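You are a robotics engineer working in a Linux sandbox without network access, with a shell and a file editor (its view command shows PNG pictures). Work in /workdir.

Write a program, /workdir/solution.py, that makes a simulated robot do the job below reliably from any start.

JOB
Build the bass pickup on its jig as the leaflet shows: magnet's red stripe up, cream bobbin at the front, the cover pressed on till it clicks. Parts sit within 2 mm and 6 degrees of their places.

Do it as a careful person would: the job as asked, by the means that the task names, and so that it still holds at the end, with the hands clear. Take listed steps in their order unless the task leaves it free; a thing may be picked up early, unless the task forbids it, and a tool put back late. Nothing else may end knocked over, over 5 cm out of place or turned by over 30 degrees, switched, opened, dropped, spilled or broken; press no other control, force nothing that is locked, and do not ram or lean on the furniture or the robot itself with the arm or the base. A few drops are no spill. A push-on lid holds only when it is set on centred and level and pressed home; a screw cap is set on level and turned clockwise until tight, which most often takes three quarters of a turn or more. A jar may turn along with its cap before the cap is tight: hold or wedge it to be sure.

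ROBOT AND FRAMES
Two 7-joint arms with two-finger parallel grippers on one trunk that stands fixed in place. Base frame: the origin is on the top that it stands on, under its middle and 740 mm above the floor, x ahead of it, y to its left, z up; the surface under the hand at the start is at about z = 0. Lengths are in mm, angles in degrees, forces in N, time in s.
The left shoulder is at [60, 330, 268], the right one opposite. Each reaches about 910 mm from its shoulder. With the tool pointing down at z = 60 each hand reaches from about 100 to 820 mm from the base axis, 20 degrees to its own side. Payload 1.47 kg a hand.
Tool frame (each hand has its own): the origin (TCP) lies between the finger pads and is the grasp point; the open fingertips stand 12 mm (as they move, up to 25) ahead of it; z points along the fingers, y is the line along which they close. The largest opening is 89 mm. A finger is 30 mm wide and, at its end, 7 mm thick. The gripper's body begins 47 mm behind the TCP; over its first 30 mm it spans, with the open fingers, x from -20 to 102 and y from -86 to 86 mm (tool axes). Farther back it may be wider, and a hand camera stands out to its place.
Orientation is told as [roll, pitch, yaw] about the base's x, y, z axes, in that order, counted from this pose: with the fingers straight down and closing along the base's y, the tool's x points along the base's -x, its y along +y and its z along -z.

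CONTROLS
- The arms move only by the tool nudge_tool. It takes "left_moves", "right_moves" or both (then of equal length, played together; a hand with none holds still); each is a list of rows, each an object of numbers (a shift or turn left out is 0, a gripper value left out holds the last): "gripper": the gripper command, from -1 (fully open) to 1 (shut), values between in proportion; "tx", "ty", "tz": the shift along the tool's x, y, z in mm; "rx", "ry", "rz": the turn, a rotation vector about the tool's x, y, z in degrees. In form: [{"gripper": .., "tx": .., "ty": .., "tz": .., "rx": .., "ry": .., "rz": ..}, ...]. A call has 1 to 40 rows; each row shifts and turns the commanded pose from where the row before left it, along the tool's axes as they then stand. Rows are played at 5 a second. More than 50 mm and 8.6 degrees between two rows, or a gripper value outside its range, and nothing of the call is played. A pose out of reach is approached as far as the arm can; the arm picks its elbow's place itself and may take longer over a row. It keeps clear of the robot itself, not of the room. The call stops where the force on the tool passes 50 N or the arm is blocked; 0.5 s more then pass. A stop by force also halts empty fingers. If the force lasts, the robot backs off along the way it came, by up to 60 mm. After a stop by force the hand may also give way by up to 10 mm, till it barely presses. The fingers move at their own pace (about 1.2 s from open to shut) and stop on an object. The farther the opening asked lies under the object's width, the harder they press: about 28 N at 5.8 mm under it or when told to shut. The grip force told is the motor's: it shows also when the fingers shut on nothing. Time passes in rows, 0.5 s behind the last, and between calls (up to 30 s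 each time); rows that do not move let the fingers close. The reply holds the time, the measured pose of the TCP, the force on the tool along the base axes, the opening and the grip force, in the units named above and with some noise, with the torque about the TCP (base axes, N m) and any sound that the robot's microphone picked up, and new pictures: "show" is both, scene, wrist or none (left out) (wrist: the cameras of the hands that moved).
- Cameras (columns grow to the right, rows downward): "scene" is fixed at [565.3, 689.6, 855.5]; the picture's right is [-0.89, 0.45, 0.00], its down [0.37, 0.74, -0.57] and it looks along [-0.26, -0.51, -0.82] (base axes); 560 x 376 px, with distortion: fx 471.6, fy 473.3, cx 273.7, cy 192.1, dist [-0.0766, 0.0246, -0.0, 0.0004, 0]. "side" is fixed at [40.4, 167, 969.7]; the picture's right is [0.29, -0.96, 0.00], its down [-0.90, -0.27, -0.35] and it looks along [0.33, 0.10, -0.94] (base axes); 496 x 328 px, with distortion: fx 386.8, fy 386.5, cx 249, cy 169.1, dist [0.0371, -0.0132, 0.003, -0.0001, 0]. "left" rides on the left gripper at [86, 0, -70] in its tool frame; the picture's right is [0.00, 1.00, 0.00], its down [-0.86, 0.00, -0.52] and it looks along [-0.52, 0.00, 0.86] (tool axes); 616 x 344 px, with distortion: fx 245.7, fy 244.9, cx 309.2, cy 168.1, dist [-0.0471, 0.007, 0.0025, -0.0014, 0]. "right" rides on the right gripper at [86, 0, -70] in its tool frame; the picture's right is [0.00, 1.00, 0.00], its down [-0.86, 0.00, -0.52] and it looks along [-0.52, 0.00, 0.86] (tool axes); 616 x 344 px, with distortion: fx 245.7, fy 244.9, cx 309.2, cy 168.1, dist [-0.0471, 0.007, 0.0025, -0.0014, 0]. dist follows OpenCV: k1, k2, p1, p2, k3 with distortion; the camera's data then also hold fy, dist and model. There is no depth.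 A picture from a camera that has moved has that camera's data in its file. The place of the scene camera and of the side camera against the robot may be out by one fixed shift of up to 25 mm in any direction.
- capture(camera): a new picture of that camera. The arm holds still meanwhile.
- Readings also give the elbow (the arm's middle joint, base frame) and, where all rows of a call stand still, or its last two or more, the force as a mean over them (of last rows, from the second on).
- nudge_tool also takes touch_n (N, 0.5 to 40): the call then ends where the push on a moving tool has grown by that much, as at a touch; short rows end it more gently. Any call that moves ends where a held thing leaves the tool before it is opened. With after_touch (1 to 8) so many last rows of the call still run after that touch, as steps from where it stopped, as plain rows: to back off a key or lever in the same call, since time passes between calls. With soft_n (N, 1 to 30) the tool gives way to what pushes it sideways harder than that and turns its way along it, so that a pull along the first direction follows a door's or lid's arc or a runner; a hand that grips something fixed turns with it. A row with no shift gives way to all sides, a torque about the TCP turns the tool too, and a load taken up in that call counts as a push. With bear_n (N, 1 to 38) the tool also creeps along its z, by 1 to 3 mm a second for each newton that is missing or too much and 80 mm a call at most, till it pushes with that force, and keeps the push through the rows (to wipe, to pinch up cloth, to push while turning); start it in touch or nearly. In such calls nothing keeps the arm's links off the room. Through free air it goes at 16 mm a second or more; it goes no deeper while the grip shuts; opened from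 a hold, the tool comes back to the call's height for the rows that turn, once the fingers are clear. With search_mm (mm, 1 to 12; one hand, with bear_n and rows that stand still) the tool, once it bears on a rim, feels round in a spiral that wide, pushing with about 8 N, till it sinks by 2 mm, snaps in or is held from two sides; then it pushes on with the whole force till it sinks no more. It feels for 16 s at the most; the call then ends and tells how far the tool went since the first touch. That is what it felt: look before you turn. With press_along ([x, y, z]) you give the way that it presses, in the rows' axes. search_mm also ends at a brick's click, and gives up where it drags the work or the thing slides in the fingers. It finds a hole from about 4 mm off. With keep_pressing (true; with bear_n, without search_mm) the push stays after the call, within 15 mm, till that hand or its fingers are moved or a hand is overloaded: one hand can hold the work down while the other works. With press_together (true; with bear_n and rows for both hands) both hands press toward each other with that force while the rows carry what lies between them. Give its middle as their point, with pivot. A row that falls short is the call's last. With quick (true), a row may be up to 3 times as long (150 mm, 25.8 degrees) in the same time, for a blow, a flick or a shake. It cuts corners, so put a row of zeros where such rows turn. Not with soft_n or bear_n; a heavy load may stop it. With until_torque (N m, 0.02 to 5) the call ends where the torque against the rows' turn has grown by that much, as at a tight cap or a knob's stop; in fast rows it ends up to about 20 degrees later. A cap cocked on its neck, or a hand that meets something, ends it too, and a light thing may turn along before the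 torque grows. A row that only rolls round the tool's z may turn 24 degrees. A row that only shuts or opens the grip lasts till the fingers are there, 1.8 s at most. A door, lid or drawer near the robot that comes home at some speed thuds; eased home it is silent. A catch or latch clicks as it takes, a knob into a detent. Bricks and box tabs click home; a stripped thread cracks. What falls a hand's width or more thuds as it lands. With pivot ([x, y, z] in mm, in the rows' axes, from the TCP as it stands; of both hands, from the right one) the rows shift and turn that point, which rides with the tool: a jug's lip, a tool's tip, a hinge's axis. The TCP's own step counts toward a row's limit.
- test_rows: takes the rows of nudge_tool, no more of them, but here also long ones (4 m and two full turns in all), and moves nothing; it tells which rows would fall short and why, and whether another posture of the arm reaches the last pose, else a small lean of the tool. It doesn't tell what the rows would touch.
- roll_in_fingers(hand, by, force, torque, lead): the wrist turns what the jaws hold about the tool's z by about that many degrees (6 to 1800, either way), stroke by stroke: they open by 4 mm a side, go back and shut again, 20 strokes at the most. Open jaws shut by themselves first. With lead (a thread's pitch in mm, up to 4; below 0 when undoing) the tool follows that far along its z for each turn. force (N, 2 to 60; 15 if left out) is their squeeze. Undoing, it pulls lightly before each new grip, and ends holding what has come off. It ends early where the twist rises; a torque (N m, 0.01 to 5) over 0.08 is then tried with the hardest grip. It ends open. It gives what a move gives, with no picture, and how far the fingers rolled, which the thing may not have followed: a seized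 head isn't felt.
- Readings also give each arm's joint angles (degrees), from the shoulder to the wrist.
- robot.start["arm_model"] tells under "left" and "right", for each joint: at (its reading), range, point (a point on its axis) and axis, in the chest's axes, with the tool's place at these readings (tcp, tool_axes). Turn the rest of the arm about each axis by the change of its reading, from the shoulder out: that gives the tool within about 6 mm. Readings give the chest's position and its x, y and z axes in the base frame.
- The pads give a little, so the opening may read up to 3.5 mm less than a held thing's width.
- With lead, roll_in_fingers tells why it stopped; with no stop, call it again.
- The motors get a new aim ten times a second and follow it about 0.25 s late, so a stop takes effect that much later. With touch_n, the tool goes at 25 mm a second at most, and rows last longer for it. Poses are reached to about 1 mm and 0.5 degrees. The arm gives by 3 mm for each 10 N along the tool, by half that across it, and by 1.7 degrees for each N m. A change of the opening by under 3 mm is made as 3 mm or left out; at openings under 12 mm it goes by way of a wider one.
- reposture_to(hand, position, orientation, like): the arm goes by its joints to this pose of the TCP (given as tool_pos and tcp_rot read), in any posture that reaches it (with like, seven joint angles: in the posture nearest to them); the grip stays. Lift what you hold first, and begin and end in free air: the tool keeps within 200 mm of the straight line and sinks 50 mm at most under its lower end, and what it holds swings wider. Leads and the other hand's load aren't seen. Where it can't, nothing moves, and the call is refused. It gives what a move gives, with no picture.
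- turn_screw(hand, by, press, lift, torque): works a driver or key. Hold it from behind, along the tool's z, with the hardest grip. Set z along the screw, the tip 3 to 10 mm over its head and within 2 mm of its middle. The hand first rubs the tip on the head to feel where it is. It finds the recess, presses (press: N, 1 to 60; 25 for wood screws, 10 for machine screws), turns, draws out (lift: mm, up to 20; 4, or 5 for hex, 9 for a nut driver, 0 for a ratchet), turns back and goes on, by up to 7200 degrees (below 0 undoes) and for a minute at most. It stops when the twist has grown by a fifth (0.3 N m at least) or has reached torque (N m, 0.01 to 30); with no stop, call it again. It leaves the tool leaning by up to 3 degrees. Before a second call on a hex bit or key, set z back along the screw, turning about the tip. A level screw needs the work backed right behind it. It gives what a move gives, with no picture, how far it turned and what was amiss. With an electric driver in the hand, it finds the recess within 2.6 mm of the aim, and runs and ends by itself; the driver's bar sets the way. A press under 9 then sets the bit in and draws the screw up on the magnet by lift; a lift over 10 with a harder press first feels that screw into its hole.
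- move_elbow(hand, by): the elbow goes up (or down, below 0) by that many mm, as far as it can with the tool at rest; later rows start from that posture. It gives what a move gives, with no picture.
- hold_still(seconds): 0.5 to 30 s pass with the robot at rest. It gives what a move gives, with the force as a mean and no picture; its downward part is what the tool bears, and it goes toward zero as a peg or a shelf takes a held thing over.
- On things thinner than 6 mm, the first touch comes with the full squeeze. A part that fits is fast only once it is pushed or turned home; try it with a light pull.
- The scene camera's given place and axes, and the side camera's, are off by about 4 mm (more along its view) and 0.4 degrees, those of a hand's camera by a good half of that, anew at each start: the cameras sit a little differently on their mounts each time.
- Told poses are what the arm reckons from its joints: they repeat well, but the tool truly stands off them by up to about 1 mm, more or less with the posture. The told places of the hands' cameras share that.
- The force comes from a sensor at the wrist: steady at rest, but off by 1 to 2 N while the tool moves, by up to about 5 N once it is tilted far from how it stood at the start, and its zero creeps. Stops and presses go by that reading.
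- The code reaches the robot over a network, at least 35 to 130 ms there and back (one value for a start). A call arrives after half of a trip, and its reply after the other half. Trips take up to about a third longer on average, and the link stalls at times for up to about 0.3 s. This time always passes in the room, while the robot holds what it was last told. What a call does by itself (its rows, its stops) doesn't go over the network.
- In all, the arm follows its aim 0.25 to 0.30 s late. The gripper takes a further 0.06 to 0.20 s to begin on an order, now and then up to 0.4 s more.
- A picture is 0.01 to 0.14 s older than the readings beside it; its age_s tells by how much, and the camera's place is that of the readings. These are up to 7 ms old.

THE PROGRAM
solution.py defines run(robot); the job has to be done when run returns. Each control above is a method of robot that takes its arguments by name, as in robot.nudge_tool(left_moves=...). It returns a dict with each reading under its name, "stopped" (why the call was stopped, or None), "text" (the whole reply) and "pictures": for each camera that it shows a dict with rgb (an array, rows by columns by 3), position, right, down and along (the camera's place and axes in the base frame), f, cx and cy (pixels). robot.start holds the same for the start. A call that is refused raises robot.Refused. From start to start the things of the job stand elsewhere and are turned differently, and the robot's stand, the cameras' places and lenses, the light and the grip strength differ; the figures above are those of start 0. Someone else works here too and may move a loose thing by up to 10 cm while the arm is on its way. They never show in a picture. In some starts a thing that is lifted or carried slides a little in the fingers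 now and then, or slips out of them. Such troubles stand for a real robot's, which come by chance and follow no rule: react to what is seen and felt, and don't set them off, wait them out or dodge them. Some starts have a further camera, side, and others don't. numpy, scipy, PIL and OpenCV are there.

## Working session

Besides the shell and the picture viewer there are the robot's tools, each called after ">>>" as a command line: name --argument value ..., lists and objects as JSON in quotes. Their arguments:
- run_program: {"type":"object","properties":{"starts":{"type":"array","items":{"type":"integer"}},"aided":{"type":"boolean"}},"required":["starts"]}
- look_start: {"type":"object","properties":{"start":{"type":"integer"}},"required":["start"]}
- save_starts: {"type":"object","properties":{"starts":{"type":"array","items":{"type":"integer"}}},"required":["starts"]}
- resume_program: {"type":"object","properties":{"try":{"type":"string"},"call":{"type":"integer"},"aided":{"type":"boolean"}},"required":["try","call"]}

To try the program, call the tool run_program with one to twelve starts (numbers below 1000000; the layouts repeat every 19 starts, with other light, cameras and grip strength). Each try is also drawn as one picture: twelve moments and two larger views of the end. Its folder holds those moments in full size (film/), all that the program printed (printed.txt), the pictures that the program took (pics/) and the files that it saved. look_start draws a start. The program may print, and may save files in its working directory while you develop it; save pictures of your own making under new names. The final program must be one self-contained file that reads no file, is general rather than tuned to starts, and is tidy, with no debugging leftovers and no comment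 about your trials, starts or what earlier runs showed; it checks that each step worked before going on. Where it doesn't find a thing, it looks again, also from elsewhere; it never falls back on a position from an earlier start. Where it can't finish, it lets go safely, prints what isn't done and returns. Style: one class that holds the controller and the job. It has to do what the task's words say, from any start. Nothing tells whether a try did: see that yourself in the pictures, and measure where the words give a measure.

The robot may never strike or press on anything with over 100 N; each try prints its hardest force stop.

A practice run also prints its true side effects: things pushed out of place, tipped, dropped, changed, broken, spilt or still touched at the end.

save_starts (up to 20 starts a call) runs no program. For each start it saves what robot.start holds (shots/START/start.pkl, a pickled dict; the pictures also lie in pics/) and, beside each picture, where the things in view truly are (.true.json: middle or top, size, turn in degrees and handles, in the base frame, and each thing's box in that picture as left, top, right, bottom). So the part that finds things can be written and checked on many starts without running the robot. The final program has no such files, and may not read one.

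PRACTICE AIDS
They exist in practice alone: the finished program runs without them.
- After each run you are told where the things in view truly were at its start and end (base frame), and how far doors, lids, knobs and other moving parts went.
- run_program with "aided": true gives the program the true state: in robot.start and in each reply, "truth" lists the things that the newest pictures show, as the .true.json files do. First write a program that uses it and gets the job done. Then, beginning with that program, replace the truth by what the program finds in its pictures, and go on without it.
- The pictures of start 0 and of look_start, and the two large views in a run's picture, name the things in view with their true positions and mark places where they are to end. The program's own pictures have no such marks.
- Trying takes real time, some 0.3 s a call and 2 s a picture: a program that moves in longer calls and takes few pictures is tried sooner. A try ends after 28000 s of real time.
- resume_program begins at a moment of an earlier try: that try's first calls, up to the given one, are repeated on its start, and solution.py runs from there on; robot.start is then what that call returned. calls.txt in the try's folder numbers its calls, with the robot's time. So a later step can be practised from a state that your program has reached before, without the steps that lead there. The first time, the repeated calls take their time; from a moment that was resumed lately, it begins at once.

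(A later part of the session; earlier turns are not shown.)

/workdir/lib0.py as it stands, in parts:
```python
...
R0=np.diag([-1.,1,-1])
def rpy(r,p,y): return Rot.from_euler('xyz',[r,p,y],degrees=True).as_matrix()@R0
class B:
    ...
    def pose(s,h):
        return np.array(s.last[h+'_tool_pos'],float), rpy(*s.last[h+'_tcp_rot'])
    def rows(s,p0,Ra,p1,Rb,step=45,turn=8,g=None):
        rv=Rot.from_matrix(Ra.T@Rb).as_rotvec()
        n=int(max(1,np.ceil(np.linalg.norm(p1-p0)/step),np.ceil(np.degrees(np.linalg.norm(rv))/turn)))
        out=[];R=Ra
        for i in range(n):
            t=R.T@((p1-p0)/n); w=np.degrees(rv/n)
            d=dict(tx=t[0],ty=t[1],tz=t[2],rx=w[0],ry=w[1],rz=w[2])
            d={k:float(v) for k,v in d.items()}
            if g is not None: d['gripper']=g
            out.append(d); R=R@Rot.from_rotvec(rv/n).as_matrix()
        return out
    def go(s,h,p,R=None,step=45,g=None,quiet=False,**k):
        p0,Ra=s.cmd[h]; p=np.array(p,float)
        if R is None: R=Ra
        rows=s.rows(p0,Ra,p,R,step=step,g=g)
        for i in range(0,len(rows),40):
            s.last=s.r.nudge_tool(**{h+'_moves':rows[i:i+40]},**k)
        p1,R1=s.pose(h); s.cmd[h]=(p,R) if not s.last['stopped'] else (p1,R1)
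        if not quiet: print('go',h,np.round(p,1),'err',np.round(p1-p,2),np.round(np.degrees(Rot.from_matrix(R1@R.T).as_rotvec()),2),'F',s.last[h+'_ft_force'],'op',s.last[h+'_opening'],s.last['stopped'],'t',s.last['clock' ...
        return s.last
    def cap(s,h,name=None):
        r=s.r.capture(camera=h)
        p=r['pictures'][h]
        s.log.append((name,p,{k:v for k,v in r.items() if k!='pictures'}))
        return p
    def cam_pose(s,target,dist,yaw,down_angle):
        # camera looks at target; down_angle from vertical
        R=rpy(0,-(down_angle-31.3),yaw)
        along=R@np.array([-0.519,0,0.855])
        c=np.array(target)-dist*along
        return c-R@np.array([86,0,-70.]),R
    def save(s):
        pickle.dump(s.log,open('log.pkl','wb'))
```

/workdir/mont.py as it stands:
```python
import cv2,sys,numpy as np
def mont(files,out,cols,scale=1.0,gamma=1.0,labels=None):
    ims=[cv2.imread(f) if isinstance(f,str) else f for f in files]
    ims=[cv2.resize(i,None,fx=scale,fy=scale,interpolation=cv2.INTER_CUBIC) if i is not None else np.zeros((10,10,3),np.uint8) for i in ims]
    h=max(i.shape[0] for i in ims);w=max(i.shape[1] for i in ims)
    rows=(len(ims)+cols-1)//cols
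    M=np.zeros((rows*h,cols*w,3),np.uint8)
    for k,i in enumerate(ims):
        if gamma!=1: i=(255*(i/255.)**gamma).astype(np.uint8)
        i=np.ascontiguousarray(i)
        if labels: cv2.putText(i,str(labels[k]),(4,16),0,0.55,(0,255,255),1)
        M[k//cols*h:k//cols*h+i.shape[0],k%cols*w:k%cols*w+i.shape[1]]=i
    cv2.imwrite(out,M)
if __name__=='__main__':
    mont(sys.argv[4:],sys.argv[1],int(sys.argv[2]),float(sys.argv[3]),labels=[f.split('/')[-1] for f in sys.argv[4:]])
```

>>> run_program --starts '[7]'

```text
start 7: the program ran to its end; ended at 165 s after 197 calls; force stops 0; side effects: none; picture: runs/005_start7/film.png
truly, at the start (base frame, mm): brass baseplate middle [331.0, 348.0, 9.0], turned 137.0 degrees; bar magnet middle [495.0, 213.0, 3.0], turned 84.0 degrees; cream bobbin middle [551.0, 188.0, 7.0], turned -104.0 degrees; black bobbin middle [484.0, 288.0, 7.0], turned 45.0 degrees; pole piece middle [367.0, -18.0, 13.0], turned 100.0 degrees; pole piece middle [217.0, 6.0, 13.0], turned 12.0 degrees; pole piece middle [262.0, -16.0, 13.0], turned -137.0 degrees; pole piece middle [312.0, 246.0, 13.0], turned -120.0 degrees; pole piece middle [217.0, 335.0, 13.0], turned 100.0 degrees; pole piece middle [247.0, 166.0, 13.0], turned -79.0 degrees; pole piece middle [157.0, 246.0, 13.0], turned 54.0 degrees; pole piece middle [234.0, 212.0, 13.0], turned 115.0 degrees; pickup cover middle [331.0, 70.0, 11.0], turned -7.0 degrees; magnet rest middle [424.0, 127.0, 5.0], turned -135.0 degrees; leaflet middle [611.0, 5.0, 133.0], turned -139.0 degrees; pole rack middle [191.0, 92.0, 7.0], turned -135.0 degrees
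truly, at the end (base frame, mm): brass baseplate middle [331.0, 348.0, 9.0], turned 137.0 degrees; bar magnet middle [495.0, 213.0, 3.0], turned 84.0 degrees; cream bobbin middle [551.0, 188.0, 7.0], turned -104.0 degrees; black bobbin middle [484.0, 288.0, 7.0], turned 45.0 degrees; pole piece middle [367.0, -18.0, 13.0], turned 100.0 degrees; pole piece middle [217.0, 6.0, 13.0], turned 12.0 degrees; pole piece middle [262.0, -16.0, 13.0], turned -137.0 degrees; pole piece middle [312.0, 246.0, 13.0], turned -120.0 degrees; pole piece middle [217.0, 335.0, 13.0], turned 100.0 degrees; pole piece middle [247.0, 166.0, 13.0], turned -79.0 degrees; pole piece middle [157.0, 246.0, 13.0], turned 54.0 degrees; pole piece middle [234.0, 212.0, 13.0], turned 115.0 degrees; pickup cover middle [331.0, 70.0, 11.0], turned -7.0 degrees; magnet rest middle [424.0, 127.0, 5.0], turned -135.0 degrees; pole rack middle [191.0, 92.0, 7.0], turned -135.0 degrees; baseplate rest middle [456.0, 371.0, 6.0], turned -135.0 degrees
go left [340. 200. 100.] err [-0.4 -0.5 -0.1] [0.2 0.  0.2] F [0.2, 0.1, 0.2] op 88.9 None t 2.8
```

```bash
cd /workdir; python3 - <<'E'
import pickle,numpy as np
o=pickle.load(open('runs/005_start7/out.pkl','rb'))
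x=y=0;G={}
for t,r,p,a,j,c in o:
    if t=='grid':
        x+=r.get('tx',0);y+=r.get('ty',0);G[(round(x/.3),round(y/.3))]=p
for i in range(8):
    print(' '.join('%4.1f,%4.1f'%(G[i,k][0]-340,G[i,k][1]-200) if (i,k) in G else '    -    ' for k in range(13)))
last=None
for t,r,p,a,j,c in o:
    if t!='grid':
        if t!=last: print('\n'+t,end=': ')
        last=t
        print('(%.1f %.1f %.1f'%(p[0]-340,p[1]-200,p[2])+(' r%.1f %.1f'%(a[0],a[2]) if t[0]=='r' else '')+')',end=' ')
E
```

```text
    -     -0.1,-0.4 -0.1,-0.4  0.2, 0.5  0.2, 0.5  0.2, 0.5 -0.4, 1.8 -0.4, 1.7 -0.4, 1.7 -0.4, 1.7  0.0, 2.9  0.0, 2.8  0.0, 2.8
-0.4,-0.5 -0.4,-0.6  0.2, 0.4 -0.8, 0.9 -0.8, 0.9 -0.8, 0.8 -0.4, 1.8 -0.4, 1.8 -0.5, 1.8  0.1, 2.6  0.1, 2.6 -0.8, 3.3 -0.8, 3.3
-0.4,-0.5 -0.4,-0.5 -0.4,-0.5 -0.9, 0.8 -0.9, 0.8 -0.9, 0.8 -0.9, 0.8 -0.4, 1.8 -0.4, 1.7 -0.4, 1.7 -1.0, 3.2 -1.0, 3.1 -1.0, 3.1
-1.2, 0.0 -1.2,-0.1 -0.7, 0.9 -0.7, 0.9 -0.7, 0.9 -0.8, 0.9 -0.7, 0.8 -1.1, 2.1 -1.1, 2.1 -1.2, 2.0 -1.0, 3.1 -1.0, 3.1 -1.0, 3.1
-1.2, 0.0 -1.2, 0.0 -1.2, 0.0 -1.2, 0.0 -0.8, 0.9 -0.9, 0.8 -0.9, 0.8 -1.3, 1.3 -1.1, 1.2 -1.7, 2.7 -1.7, 2.7 -1.7, 2.7 -1.1, 3.5
-2.1,-0.5 -1.7, 0.5 -1.7, 0.5 -1.7, 0.4 -1.0, 1.3 -0.9, 1.3 -1.9, 1.7 -2.0, 1.6 -1.6, 2.6 -1.6, 2.6 -1.6, 2.6 -1.7, 2.5 -1.2, 3.4
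-2.0,-0.4 -2.0,-0.4 -1.7, 0.4 -1.7, 0.3 -1.7, 0.3 -1.7, 0.3 -2.1, 1.7 -2.1, 1.7 -2.1, 1.7 -1.7, 2.8 -1.7, 2.7 -1.7, 2.7 -1.7, 2.7
-2.0,-0.5 -1.7, 0.4 -1.7, 0.4 -2.6, 0.8 -2.6, 0.7 -2.2, 1.7 -2.2, 1.7 -2.2, 1.7 -2.3, 1.6 -1.7, 2.7 -1.7, 2.7 -1.7, 2.7 -1.7, 2.7

z: (-1.9 -0.4 99.1) (-1.9 -0.4 99.2) (-2.0 -0.4 98.1) (-2.0 -0.4 98.1) (-2.0 -0.4 97.1) (-2.1 -0.4 97.1) (-2.0 -0.4 96.1) (-2.1 -0.4 96.0) (-2.2 -0.6 95.6) (-2.4 -0.4 95.1) (-2.3 -0.4 95.1) (-2.2 -0.7 94.0) (-2.5 -0.3 99.7) (-2.4 -0.3 99.6) (-2.5 -0.2 98.4) (-2.6 -0.2 98.4) (-2.5 -0.4 97.4) (-2.7 -0.4 97.4) (-2.6 -0.4 97.4) (-2.6 -0.3 96.3) (-2.7 -0.3 96.4) (-2.5 -0.4 95.5) (-2.4 -0.4 95.5) (-2.6 -0.3 94.4) (-2.5 -0.3 94.4) (-2.7 -0.7 100.2) 
rz: (-2.7 -0.7 100.1 r0.0 0.1) (-2.7 -0.6 100.1 r0.0 0.1) (-2.7 -0.6 100.1 r0.0 0.1) (-2.7 -0.6 100.1 r0.0 0.1) (-2.7 -0.6 100.1 r0.0 -0.4) (-2.7 -0.6 100.1 r0.0 -0.4) (-2.7 -0.6 100.1 r0.0 -0.4) (-2.7 -0.6 100.1 r0.0 -0.4) (-2.7 -0.6 100.1 r0.0 -0.4) (-2.7 -0.6 100.1 r0.0 -0.4) (-2.7 -0.6 100.1 r0.0 -0.4) (-2.7 -0.6 100.1 r0.0 -0.4) (-2.7 -0.6 100.1 r0.0 -0.9) (-2.7 -0.6 100.0 r0.0 -0.9) (-2.7 -0.6 100.0 r0.0 -0.9) (-2.7 -0.6 100.0 r0.0 -0.9) (-2.7 -0.6 100.0 r0.0 -0.9) (-2.7 -0.6 100.0 r0.0 -1.4) (-2.7 -0.6 100.0 r0.0 -1.4) (-2.7 -0.6 100.0 r0.0 -1.4) 
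rx: (-2.7 -0.6 100.0 r0.0 -1.4) (-2.7 -0.6 100.0 r0.0 -1.4) (-2.7 -0.5 100.0 r-0.4 -1.3) (-2.7 -0.6 100.0 r-0.4 -1.4) (-2.7 -0.5 100.0 r-0.4 -1.4) (-2.7 -0.5 100.0 r-0.4 -1.4) (-2.7 -0.5 100.0 r-0.4 -1.4) (-2.5 -0.8 100.1 r-0.7 -1.4) (-2.4 -0.7 100.1 r-0.7 -1.4) (-2.5 -0.7 100.1 r-0.7 -1.4) 
touch: (-2.6 -0.6 99.3) (-2.7 -0.6 99.2) (-2.4 -0.8 98.1) (-2.5 -0.8 98.1) (-2.4 -0.6 97.1) (-2.5 -0.6 97.1) (-2.5 -1.0 96.0) (-2.5 -0.9 96.1) 
soft: (-2.7 -0.8 95.0) (-2.7 -0.7 95.0) (-2.7 -0.7 95.0) (-2.5 -0.7 93.8) (-2.5 -0.7 93.9) (-2.6 -0.7 92.9) (-2.6 -0.7 93.0) (-2.5 -0.7 91.6) 
softy: (-2.5 -0.7 91.7) (-2.5 -0.7 91.7) (-2.1 0.3 91.8) (-2.2 0.2 91.8) (-2.1 0.2 91.8) (-2.1 0.2 91.8) (-2.2 0.2 91.8) (-2.7 1.5 92.0) 
bear: (-2.6 1.5 92.0) (-2.6 1.7 90.9) (-2.6 1.6 90.9) (-2.6 1.6 90.9) (-2.4 1.6 89.8) (-2.4 1.5 89.8) 
beary: (-2.4 1.5 89.8) (-2.5 1.5 88.5) (-2.5 1.5 88.6) (-2.5 1.4 88.6) (-2.5 1.4 87.8) (-2.1 2.5 87.7) 
```

```bash
cd /workdir; python3 - <<'E'
s=open('lib0.py').read()
a=s.index('    def rows(');b=s.index('    def go(')
s=s[:a]+'''    def rows(s,p0,Ra,p1,Rb,step=45,turn=8,g=None):
        rv=Rot.from_matrix(Ra.T@Rb).as_rotvec()
        n=int(max(1,np.ceil(np.linalg.norm(p1-p0)/step),np.ceil(np.degrees(np.linalg.norm(rv))/turn)))
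        out=[];R=Ra;p=p0
        for i in range(1,n+1):
            t=np.round(R.T@(p0+(p1-p0)*i/n-p),1)
            w=np.round(np.degrees(Rot.from_matrix(R.T@Ra@Rot.from_rotvec(rv*i/n).as_matrix()).as_rotvec()),1)
            d=dict(tx=t[0],ty=t[1],tz=t[2],rx=w[0],ry=w[1],rz=w[2])
            d={k:float(v) for k,v in d.items()}
            if g is not None: d['gripper']=g
            out.append(d); p=p+R@t; R=R@Rot.from_rotvec(np.radians(w)).as_matrix()
        s.end=(p,R)
        return out
'''+s[b:]
s=s.replace("s.cmd[h]=(p,R) if","s.cmd[h]=s.end if")
open('lib0.py','w').write(s)
E
cat lib0.py > solution.py; cat >> solution.py <<'E'
def run(robot):
    b=B(robot); out=[]; rng=np.random.default_rng(0)
    def go(tag,p,R=None,**k):
        b.go(h,p,R,quiet=True,**k); q,Q=b.pose(h); c,C=b.cmd[h]
        out.append((tag,q-c,np.degrees(Rot.from_matrix(Q@C.T).as_rotvec())))
    for h in ('left','right'):
        for i in range(8):
            p=np.array([340,200,100.])+rng.uniform(-40,40,3); R=rpy(0,0,rng.uniform(-60,-20) if h=='left' else rng.uniform(0,60))
            go('big',p,R)
            go('z10',p-[0,0,10])
            go('z3',p-[0,0,13])
            p=p+[*rng.uniform(-1,1,2),-15]
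            go('xyz2',p)
            go('slow',p-[0,0,6],step=1,touch_n=3)
            go('med',p-[0,0,12],step=2,touch_n=3)
        b.go(h,[350,450 if h=='left' else 0,300])
    pickle.dump(out,open('out.pkl','wb'))
    raise SystemExit
E
sed -i 's/^    raise SystemExit//' solution.py; sed -i "s/    for h in ('left','right'):/    b.go('right',[350,-100,280])\n    for h in ('left','right'):/" solution.py
```

```text
(no output)
```

>>> run_program --starts '[7]'

```text
start 7: the program ran to its end; ended at 123 s after 99 calls; force stops 0; side effects: none; picture: runs/006_start7/film.png
truly, at the start (base frame, mm): brass baseplate middle [331.0, 348.0, 9.0], turned 137.0 degrees; bar magnet middle [495.0, 213.0, 3.0], turned 84.0 degrees; cream bobbin middle [551.0, 188.0, 7.0], turned -104.0 degrees; black bobbin middle [484.0, 288.0, 7.0], turned 45.0 degrees; pole piece middle [367.0, -18.0, 13.0], turned 100.0 degrees; pole piece middle [217.0, 6.0, 13.0], turned 12.0 degrees; pole piece middle [262.0, -16.0, 13.0], turned -137.0 degrees; pole piece middle [312.0, 246.0, 13.0], turned -120.0 degrees; pole piece middle [217.0, 335.0, 13.0], turned 100.0 degrees; pole piece middle [247.0, 166.0, 13.0], turned -79.0 degrees; pole piece middle [157.0, 246.0, 13.0], turned 54.0 degrees; pole piece middle [234.0, 212.0, 13.0], turned 115.0 degrees; pickup cover middle [331.0, 70.0, 11.0], turned -7.0 degrees; magnet rest middle [424.0, 127.0, 5.0], turned -135.0 degrees; leaflet middle [611.0, 5.0, 133.0], turned -139.0 degrees; pole rack middle [191.0, 92.0, 7.0], turned -135.0 degrees
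truly, at the end (base frame, mm): brass baseplate middle [331.0, 348.0, 9.0], turned 137.0 degrees; bar magnet middle [495.0, 213.0, 3.0], turned 84.0 degrees; cream bobbin middle [551.0, 188.0, 7.0], turned -104.0 degrees; black bobbin middle [484.0, 288.0, 7.0], turned 45.0 degrees; pole piece middle [367.0, -18.0, 13.0], turned 100.0 degrees; pole piece middle [217.0, 6.0, 13.0], turned 12.0 degrees; pole piece middle [262.0, -16.0, 13.0], turned -137.0 degrees; pole piece middle [312.0, 246.0, 13.0], turned -120.0 degrees; pole piece middle [217.0, 335.0, 13.0], turned 100.0 degrees; pole piece middle [247.0, 166.0, 13.0], turned -79.0 degrees; pole piece middle [157.0, 246.0, 13.0], turned 54.0 degrees; pole piece middle [234.0, 212.0, 13.0], turned 115.0 degrees; pickup cover middle [331.0, 70.0, 11.0], turned -7.0 degrees; baseplate rest middle [456.0, 371.0, 6.0], turned -135.0 degrees; magnet rest middle [424.0, 127.0, 5.0], turned -135.0 degrees; leaflet middle [611.0, 5.0, 133.0], turned -139.0 degrees
go right [ 350. -100.  280.] err [-0.3 -0.5 -0.1] [ 0.2 -0.1  0.1] F [0.2, -0.1, -0.2] op 88.9 None t 1.4
go left [350. 450. 300.] err [-0.1  0.2 -0.6] [-0.29 -0.08 -0.  ] F [0.0, -0.1, -0.1] op 88.9 None t 62.7
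go right [350.   0. 300.] err [-0.1  0.4 -0.2] [ 0.25 -0.33 -0.  ] F [-0.2, 0.0, 0.1] op 88.9 None t 123.3
```

```bash
cd /workdir; python3 - <<'E'
import pickle,numpy as np
o=pickle.load(open('runs/006_start7/out.pkl','rb'))
for i in range(0,len(o),6):
    print(' | '.join('%4.1f %4.1f %4.1f r%4.1f'%(*e,r[2]) for t,e,r in o[i:i+6]))
E
```

```text
-0.4 -0.4  0.4 r-0.2 | -0.2  0.0  0.5 r 0.0 | -0.4 -0.3  0.2 r 0.0 |  0.5 -0.6 -0.0 r 0.0 | -0.0  0.0 -0.2 r 0.0 |  0.0  0.0  0.0 r 0.0
-1.0  0.3 -0.2 r 0.1 | -0.7  0.4  0.3 r-0.0 | -0.5  0.3  0.2 r-0.0 | -0.2  0.8  0.1 r-0.0 | -0.4  0.4 -0.0 r-0.1 | -0.5  0.4 -0.2 r-0.0
-0.4 -0.1  0.3 r-0.2 | -0.1 -0.1 -0.1 r-0.1 | -0.4  0.2  0.2 r-0.1 | -0.8  0.8 -0.0 r-0.1 | -0.1  0.5  0.3 r-0.1 |  0.0  0.3  0.6 r-0.1
 0.1  0.6 -0.0 r 0.2 | -0.4  0.1 -0.3 r 0.2 | -0.6  0.2 -0.4 r 0.2 | -0.3  1.0 -0.3 r 0.2 | -0.4  0.7 -0.6 r 0.2 | -0.1  0.5 -0.4 r 0.2
-0.4  0.3  0.4 r-0.2 | -0.7  0.3 -0.2 r 0.2 | -0.5  0.1  0.1 r 0.2 | -0.7  0.7 -0.1 r 0.1 | -0.2  0.2  0.4 r 0.2 | -0.1  0.0  0.2 r 0.2
 0.0  0.1 -0.4 r 0.0 | -0.8  0.5 -0.4 r 0.1 | -0.6  0.5  0.6 r 0.1 | -0.6  0.9 -0.2 r 0.1 | -0.3  0.8  0.1 r 0.1 | -0.2  0.3  0.2 r 0.1
-0.7  0.2 -0.2 r 0.2 | -0.6  0.2  0.3 r 0.2 | -0.3  0.4 -0.3 r 0.2 | -0.2  0.8 -0.5 r 0.2 | -0.2  0.9 -0.1 r 0.2 |  0.0  0.2  0.1 r 0.2
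-0.2 -0.2 -0.6 r 0.1 | -1.0 -0.1  0.5 r 0.1 | -0.5  0.5 -0.0 r 0.1 | -0.4  0.2 -0.5 r 0.1 | -0.3  0.5 -0.3 r-0.0 | -0.3  0.2  0.2 r 0.1
-0.1  1.0 -0.2 r-0.2 |  0.4  0.2 -0.6 r-0.2 | -0.0  0.1  0.1 r-0.2 |  0.4  0.4 -0.2 r-0.2 | -0.2  0.6 -0.2 r-0.2 | -0.3  0.1 -0.2 r-0.2
 0.0  0.7  0.4 r 0.3 |  0.2 -0.0 -0.0 r-0.0 |  0.2  0.4 -0.5 r-0.0 |  0.3  0.3 -0.5 r-0.0 |  0.1 -0.2 -0.4 r-0.0 |  0.1  0.1 -0.1 r-0.0
 0.4 -0.0 -1.0 r 0.2 |  0.5  0.3  0.4 r 0.3 |  0.5  0.2 -0.1 r 0.3 | -0.3  0.3 -0.6 r 0.3 | -0.1 -0.1 -0.0 r 0.3 | -0.1 -0.1 -0.3 r 0.3
-0.2 -0.1 -0.8 r-0.1 |  0.4 -0.2  0.3 r 0.1 |  0.3 -0.2 -0.4 r 0.1 |  0.3  0.0 -0.7 r 0.1 |  0.4 -0.1 -0.7 r 0.1 |  0.5  0.0 -0.4 r 0.1
 0.1  0.0  0.2 r 0.0 | -0.3  0.2  0.1 r 0.0 | -0.3 -0.1 -0.4 r 0.0 | -0.0  0.2 -0.3 r 0.0 | -0.0 -0.0 -0.4 r 0.0 | -0.0 -0.1 -0.4 r 0.0
 0.0  0.1  0.3 r 0.2 |  0.2  0.3 -0.0 r 0.2 |  0.0 -0.2 -0.4 r 0.2 |  0.0  0.3 -0.2 r 0.2 |  0.4  0.7 -0.4 r 0.2 |  0.2  0.8 -0.3 r 0.2
 0.2 -0.3 -0.3 r 0.1 | -0.3 -0.1 -0.2 r 0.1 | -0.3  0.1 -0.4 r 0.1 | -0.6  0.1 -0.3 r 0.1 | -0.2  0.1  0.1 r 0.1 | -0.5  0.3 -0.1 r 0.1
 0.3  0.8  0.3 r 0.3 |  0.2  0.1 -0.1 r 0.3 | -0.0  0.0 -0.5 r 0.3 | -0.5  0.2 -0.4 r 0.3 |  0.3 -0.1 -0.6 r 0.3 |  0.3  0.0 -0.3 r 0.3
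```

```bash
cd /workdir
cat lib0.py > solution.py; cat >> solution.py <<'E'
def run(robot):
    b=B(robot)
    b.go('right',[350,-100,280])
    def views(name,tgt,vs):
        for yaw,ang,d in vs:
            p,R=b.cam_pose(tgt,d,yaw,ang)
            b.go('left',p,R,quiet=True); b.cap('left',name)
            if b.last['stopped']: print(name,b.last['stopped'])
    b.go('left',[400,250,200],rpy(0,0,-45))
    views('jig',(340,212,15),[(0,25,150),(-45,25,150),(-45,5,140),(-45,55,170),(-90,25,150),(-135,25,150),(-135,50,170),(-180+1,25,150)])
    b.go('left',[400,250,150],rpy(0,0,-135))
    views('plate',(331,348,5),[(-133,25,135),(-133,55,150),(-90,25,135),(-43,25,135),(-43,5,125),(-43,55,150),(0,25,135)])
    views('black',(484,288,10),[(-45,15,130),(-45,55,145),(-90,25,130),(-135,25,130)])
    views('magnet',(495,213,5),[(-96,25,130),(-50,25,130),(-6,25,130)])
    views('cream',(551,188,10),[(-14,15,130),(-14,50,145),(-60,25,130),(-104,25,130)])
    b.go('left',[400,150,150])
    views('cover',(331,70,20),[(-97,15,130),(-97,55,150),(-50,25,130),(-7,25,130)])
    views('pole',(234,212,20),[(-90,20,130),(-90,55,150),(-135,30,130)])
    b.save()
E
```

```text
(no output)
```

>>> run_program --starts '[7]'

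```text
start 7: the program ran to its end; ended at 70 s after 70 calls; force stops 0; side effects: none; picture: runs/007_start7/film.png
truly, at the start (base frame, mm): brass baseplate middle [331.0, 348.0, 9.0], turned 137.0 degrees; bar magnet middle [495.0, 213.0, 3.0], turned 84.0 degrees; cream bobbin middle [551.0, 188.0, 7.0], turned -104.0 degrees; black bobbin middle [484.0, 288.0, 7.0], turned 45.0 degrees; pole piece middle [367.0, -18.0, 13.0], turned 100.0 degrees; pole piece middle [217.0, 6.0, 13.0], turned 12.0 degrees; pole piece middle [262.0, -16.0, 13.0], turned -137.0 degrees; pole piece middle [312.0, 246.0, 13.0], turned -120.0 degrees; pole piece middle [217.0, 335.0, 13.0], turned 100.0 degrees; pole piece middle [247.0, 166.0, 13.0], turned -79.0 degrees; pole piece middle [157.0, 246.0, 13.0], turned 54.0 degrees; pole piece middle [234.0, 212.0, 13.0], turned 115.0 degrees; pickup cover middle [331.0, 70.0, 11.0], turned -7.0 degrees; magnet rest middle [424.0, 127.0, 5.0], turned -135.0 degrees; leaflet middle [611.0, 5.0, 133.0], turned -139.0 degrees; pole rack middle [191.0, 92.0, 7.0], turned -135.0 degrees
truly, at the end (base frame, mm): brass baseplate middle [331.0, 348.0, 9.0], turned 137.0 degrees; bar magnet middle [495.0, 213.0, 3.0], turned 84.0 degrees; cream bobbin middle [617.0, 137.0, 7.0], turned -141.0 degrees; black bobbin middle [484.0, 288.0, 7.0], turned 45.0 degrees; pole piece middle [367.0, -18.0, 13.0], turned 100.0 degrees; pole piece middle [217.0, 6.0, 13.0], turned 12.0 degrees; pole piece middle [262.0, -16.0, 13.0], turned -137.0 degrees; pole piece middle [312.0, 246.0, 13.0], turned -120.0 degrees; pole piece middle [217.0, 335.0, 13.0], turned 100.0 degrees; pole piece middle [247.0, 166.0,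 13.0], turned -79.0 degrees; pole piece middle [157.0, 246.0, 13.0], turned 54.0 degrees; pole piece middle [234.0, 212.0, 13.0], turned 115.0 degrees; pickup cover middle [331.0, 70.0, 11.0], turned -7.0 degrees; pole rack middle [191.0, 92.0, 7.0], turned -135.0 degrees; magnet rest middle [424.0, 127.0, 5.0], turned -135.0 degrees; baseplate rest middle [456.0, 371.0, 6.0], turned -135.0 degrees
go right [ 350. -100.  280.] err [-0.3 -0.2 -0.3] [ 0.2 -0.1  0.1] F [0.1, -0.2, -0.3] op 88.9 None t 1.4
go left [400. 250. 200.] err [0.3 1.3 0.9] [ 0.   -0.14  0.  ] F [0.0, -0.3, 0.3] op 88.9 None t 4.3
go left [400. 250. 150.] err [ 12.1 -11.7 -10.7] [4.8  5.1  0.29] F [0.0, -0.3, 0.4] op 88.9 None t 21.9
go left [400. 150. 150.] err [ 11.4 -11.9 -18.9] [ 5.11  4.92 -0.01] F [0.0, -0.2, 0.1] op 88.9 None t 56.5
```

```bash
cd /workdir; python3 -c "
from mont import *
import pickle
L=pickle.load(open('runs/007_start7/log.pkl','rb'))
print([(i,l[0]) for i,l in enumerate(L)])
def c(i,w=150,h=75): return L[i][1]['rgb'][168-h:168+h,309-w:309+w,::-1][::-1,::-1]
mont([c(i) for i in (3,2,9,8,16,15,27,31)],'view/a.png',2,2.8,0.8)
"
```

```text
[(0, 'jig'), (1, 'jig'), (2, 'jig'), (3, 'jig'), (4, 'jig'), (5, 'jig'), (6, 'jig'), (7, 'jig'), (8, 'plate'), (9, 'plate'), (10, 'plate'), (11, 'plate'), (12, 'plate'), (13, 'plate'), (14, 'plate'), (15, 'black'), (16, 'black'), (17, 'black'), (18, 'black'), (19, 'magnet'), (20, 'magnet'), (21, 'magnet'), (22, 'cream'), (23, 'cream'), (24, 'cream'), (25, 'cream'), (26, 'cover'), (27, 'cover'), (28, 'cover'), (29, 'cover'), (30, 'pole'), (31, 'pole'), (32, 'pole')]
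```

View /workdir/view/a.png

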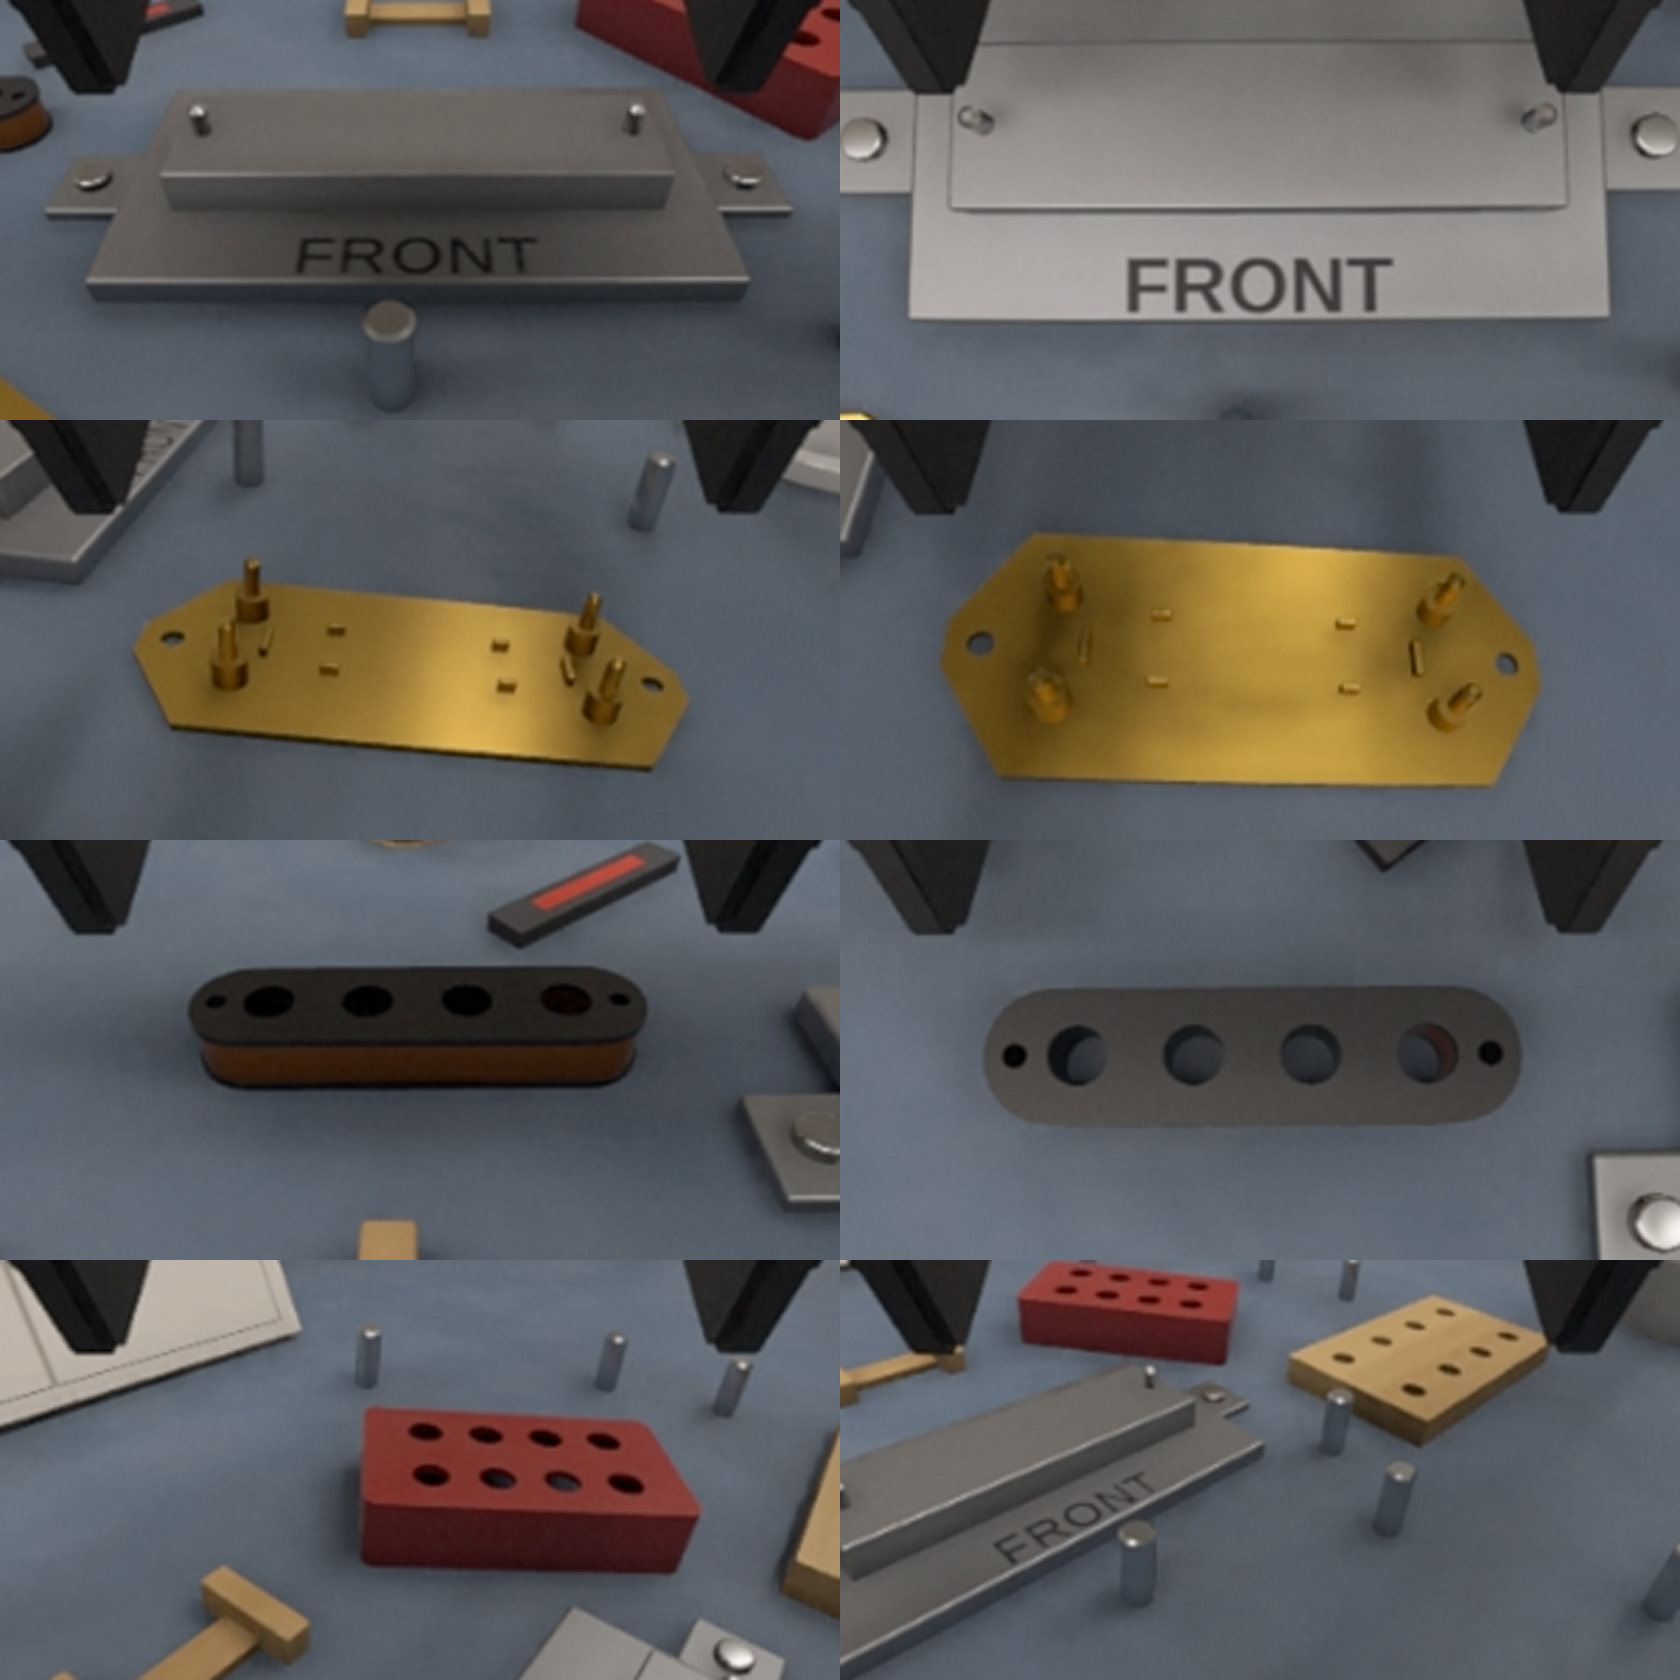

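```bash
cd /workdir; cat > meas.py <<'E'
import numpy as np, cv2, pickle
from scipy.spatial.transform import Rotation as Rot
from scipy.optimize import least_squares
def rv(v): return Rot.from_rotvec(v).as_matrix()
class View:
    def __init__(s,p):
        s.rgb=p['rgb']; s.img=cv2.GaussianBlur(p['rgb'].astype(np.float32),(0,0),0.6)
        s.c0=np.array(p['position'],float); R=np.array([p['right'],p['down'],p['along']]).T
        u,_,vt=np.linalg.svd(R); s.R0=u@vt
        s.f=np.array([p['f'],p['fy']]); s.pp=np.array([p['cx'],p['cy']]); s.d=p['dist']; s.set(np.zeros(6))
    def set(s,m):
        s.c=s.c0+s.R0@m[:3]; s.R=s.R0@rv(np.radians(m[3:6])); s.k=1+(m[6] if len(m)>6 else 0)/100
    def project(s,P):
        q=(P-s.c)@s.R; x=q[...,0]/q[...,2]; y=q[...,1]/q[...,2]; r=x*x+y*y; k1,k2,p1,p2,k3=s.d
        k=1+r*(k1+r*(k2+r*k3))
        return np.stack([x*k+2*p1*x*y+p2*(r+2*x*x),y*k+p1*(r+2*y*y)+2*p2*x*y],-1)*s.f*s.k+s.pp
def seg(a,b,n):
    a=np.array(a,float);b=np.array(b,float);t=(np.arange(n)+1)/(n+1)
    return a+t[:,None]*(b-a),np.tile((b-a)/np.linalg.norm(b-a),(n,1))
def poly(pts,z,n):
    return [seg([*pts[i],z],[*pts[(i+1)%len(pts)],z],n[i%len(n)]) for i in range(len(pts))]
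def rect(l,w,z,n,cx=0): return poly([(cx+l/2,-w/2),(cx+l/2,w/2),(cx-l/2,w/2),(cx-l/2,-w/2)],z,n)
def arc(x,y,z,r,n,a0=0,a1=360):
    a=np.radians(a0+(np.arange(n)+.5)/n*(a1-a0)); return np.c_[x+r*np.cos(a),y+r*np.sin(a),z+0*a],np.c_[-np.sin(a),np.cos(a),0*a]
def pack(top,low=(),holes=()):
    L=list(top)+list(low)+list(holes)
    kind=np.concatenate([np.full(len(e[0]),k) for k,g in enumerate((top,low,holes)) for e in g])
    return np.vstack([e[0] for e in L]),np.vstack([e[1] for e in L]),kind
def jig(d):
    return pack(rect(d['L1'],d['W1'],d['H1'],(14,24))+rect(d['L2'],d['W2'],d['H2'],(10,24))+[seg([s*d['LE'],-s*d['WE'],d['HE']],[s*d['LE'],s*d['WE'],d['HE']],6) for s in (1,-1)]
      +[seg([s*(d['L1']/2+2) if s*t<0 else s*d['LE'],t*d['WE'],d['HE']],[s*d['LE'] if s*t<0 else s*(d['L1']/2+2),t*d['WE'],d['HE']],5) for s in (1,-1) for t in (1,-1)],
      rect(d['L1'],d['W1'],0,(14,24))+rect(d['L2'],d['W2'],d['H1'],(10,24)))
def plate(d):
    a,b,c,e=d['L']/2,d['W']/2,d['xc'],d['ye']
    pts=[(a,-e),(a,e),(c,b),(-c,b),(-a,e),(-a,-e),(-c,-b),(c,-b)]
    return pack(poly(pts,d['T'],(5,10,24,10)),poly(pts,0,(5,10,24,10)),[arc(s*d['hx'],0,d['T'],d['hr'],12) for s in (1,-1)])
def bob(d):
    r=d['W']/2;a=d['L']/2-r
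    o=lambda z:[seg([a,r,z],[-a,r,z],20),seg([-a,-r,z],[a,-r,z],20),arc(a,0,z,r,14,-90,90),arc(-a,0,z,r,14,90,270)]
    return pack(o(d['H']),o(0),[arc(k*d['p'],0,d['H'],d['r'],16) for k in (-1.5,-.5,.5,1.5)]+[arc(s*d['sx'],0,d['H'],d['sr'],10) for s in (1,-1)])
def cover(d):
    return pack(rect(d['L'],d['W'],d['H'],(10,18)),rect(d['L'],d['W'],0,(10,18)),[arc(k*d['p'],s*d['y'],d['H'],d['r'],16) for k in (-1.5,-.5,.5,1.5) for s in (1,-1)])
def mag(d):
    return pack(rect(d['L'],d['W'],d['H'],(4,18))+rect(d['l'],d['w'],d['H'],(3,14)),rect(d['L'],d['W'],0,(4,18)))
def edges(v,P,T,rng):
    u=v.project(P); t=v.project(P+.3*T)-u; t/=np.linalg.norm(t,axis=1)[:,None]; n=np.c_[t[:,1],-t[:,0]]
    o=np.arange(-rng-1,rng+1.01,.25); S=0
    for k in (-1,0,1):
        q=(u[:,None]+k*t[:,None]+o[None,:,None]*n[:,None]).astype(np.float32)
        S=S+cv2.remap(v.img,q[...,0],q[...,1],cv2.INTER_CUBIC)/3
    g=np.linalg.norm(S[:,4:]-S[:,:-4],axis=2); o=o[2:-2]
    pk=(g[:,1:-1]>=g[:,:-2])&(g[:,1:-1]>g[:,2:])
    sc=pk*np.sqrt(g[:,1:-1])*np.exp(-.5*(o[1:-1]/(rng*.7))**2); i=sc.argmax(1)+1; r=np.arange(len(u))
    a,b,c=g[r,i-1],g[r,i],g[r,i+1]; off=o[i]+.25*.5*(a-c)/np.minimum(a-2*b+c,-1e-6)
    h,w=v.img.shape[:2]
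    ok=(sc.max(1)>0)&(b>4)&(u[:,0]>4)&(u[:,0]<w-5)&(u[:,1]>4)&(u[:,1]<h-5)&~((u[:,1]>208)&(abs(u[:,0]-309)>88))
    return u+off[:,None]*n,n,ok
def fit(jobs,m0,free_mount,ranges=(9,5,3,2,1.5,1.5)):
    # jobs: [name,fn,dims,pose(x,y,z,yaw),views]
    def unpack(x):
        m=x[:7] if free_mount else m0; i=7; out=[]
        for nm,fn,d,pose,vs in jobs:
            dd=dict(zip(d,x[i:i+len(d)])); i+=len(d); ps=x[i:i+4]; i+=4
            P,T,K=fn(dd); R=rv([0,0,np.radians(ps[3])]); out.append((P@R.T+ps[:3],T@R.T,K,dd,ps))
        return m,out
    x=np.r_[m0,np.concatenate([np.r_[list(j[2].values()),j[3]] for j in jobs])]; x0=x.copy()
    for rng in ranges:
        m,out=unpack(x); obs=[]
        for k,(j,(P,T,K,_,_)) in enumerate(zip(jobs,out)):
            for v in j[4]:
                v.set(m); e,n,ok=edges(v,P,T,rng)
                out_n=np.c_[T[:,1],-T[:,0],0*T[:,0]]; d=v.c-P; d/=np.linalg.norm(d,axis=1)[:,None]; fc=(out_n*d).sum(1)
                ok&=np.where(K==1,fc>.3,np.where(K==0,(fc<0.02)|(fc>.3),True))
                if j[0]=='plate': ok&=(K==2)|((K==0)&(fc<0.05))|((K==1)&(fc>.6))|((K==0)&(fc>.6))
                obs.append((k,v,e[ok],n[ok],ok))
        def res(x,split=False):
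            m,out=unpack(x); r=[]
            for k,v,e,n,ok in obs:
                v.set(m); r.append(((v.project(out[k][0][ok])-e)*n).sum(1))
            if split: return r
            return np.r_[np.concatenate(r),(x-x0)*.02]
        x=least_squares(res,x,loss='cauchy',f_scale=max(.3,rng/5),max_nfev=8).x
    m,out=unpack(x); print('mount',np.round(m,2))
    for j,o in zip(jobs,out): print(j[0],{k:round(float(v),2) for k,v in o[3].items()},np.round(o[4],2))
    print('mad',[round(float(np.median(abs(r))),2) for r in res(x,True)])
    return m,out
E
cat > m1.py <<'E'
from meas import *
L=pickle.load(open('runs/007_start7/log.pkl','rb'))
V=lambda n:[View(p) for k,p,_ in L if k==n]
jobs=[['black',bob,dict(L=88,W=22,H=13,p=19,r=4.9,sx=39,sr=2),[484,288,0,45],V('black')],
['cover',cover,dict(L=95,W=52,H=22,p=19,y=11.5,r=5.3),[331,70,0,-7],V('cover')],
['plate',plate,dict(L=122,W=52,xc=47,ye=6,T=1.6,hx=55,hr=2.6),[331,348,0,137],V('plate')],
['magnet',mag,dict(L=64,W=12,H=6,l=42,w=6),[495,213,0,84],V('magnet')]]
m,out=fit(jobs,np.zeros(7),True)
jobs2=[['jig',jig,dict(L1=150,W1=80,H1=6,L2=124,W2=36,H2=16,LE=97,WE=12,HE=3),[339.4,212.1,0,45],V('jig')]]
m,out2=fit(jobs2,m,False,(12,9,5,3,2,1.5))
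from mont import mont
ims=[]
for j,o,i in [(jobs2[0],out2[0],3),(jobs2[0],out2[0],5),(jobs[2],out[2],0),(jobs[1],out[1],2)]:
    v=j[4][i]; v.set(m); im=cv2.resize(v.rgb[...,::-1],None,fx=3,fy=3,interpolation=cv2.INTER_CUBIC)
    for u in v.project(o[0]): cv2.circle(im,tuple(np.round(u*3+1).astype(int)),1,(0,255,0),-1)
    ims.append(im[250:750,500:1350])
mont(ims,'view/a.png',2)
E
time python3 m1.py
```

```text
mount [-0.98  0.1   4.98 -0.39  0.35  0.18  2.05]
black {'L': 85.16, 'W': 21.74, 'H': 12.4, 'p': 18.39, 'r': 4.76, 'sx': 37.54, 'sr': 1.89} [482.64 289.48  -1.46  45.24]
cover {'L': 90.86, 'W': 49.67, 'H': 20.99, 'p': 18.15, 'y': 11.17, 'r': 5.02} [331.49  73.56   1.33  -6.46]
plate {'L': 117.41, 'W': 50.06, 'xc': 45.28, 'ye': 4.93, 'T': 1.38, 'hx': 52.04, 'hr': 2.41} [3.2979e+02 3.4861e+02 1.5000e-01 1.3710e+02]
magnet {'L': 61.5, 'W': 12.15, 'H': 3.93, 'l': 38.91, 'w': 8.23} [494.91 214.46  -0.66  83.75]
mad [0.1, 0.18, 0.4, 0.12, 0.12, 0.16, 0.22, 0.12, 0.22, 0.61, 0.15, 0.17, 0.15, 0.25, 0.15, 0.09, 0.25, 0.08]
mount [-0.98  0.1   4.98 -0.39  0.35  0.18  2.05]
jig {'L1': 142.52, 'W1': 71.85, 'H1': 8.48, 'L2': 125.46, 'W2': 38.67, 'H2': 8.51, 'LE': 92.13, 'WE': 6.69, 'HE': 3.53} [339.88 212.18  -0.79  44.91]
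mad [0.29, 0.39, 0.85, 0.18, 0.22, 0.34, 0.18, 0.12]
real	0m7.471s
user	0m9.749s
sys	0m0.374s
```

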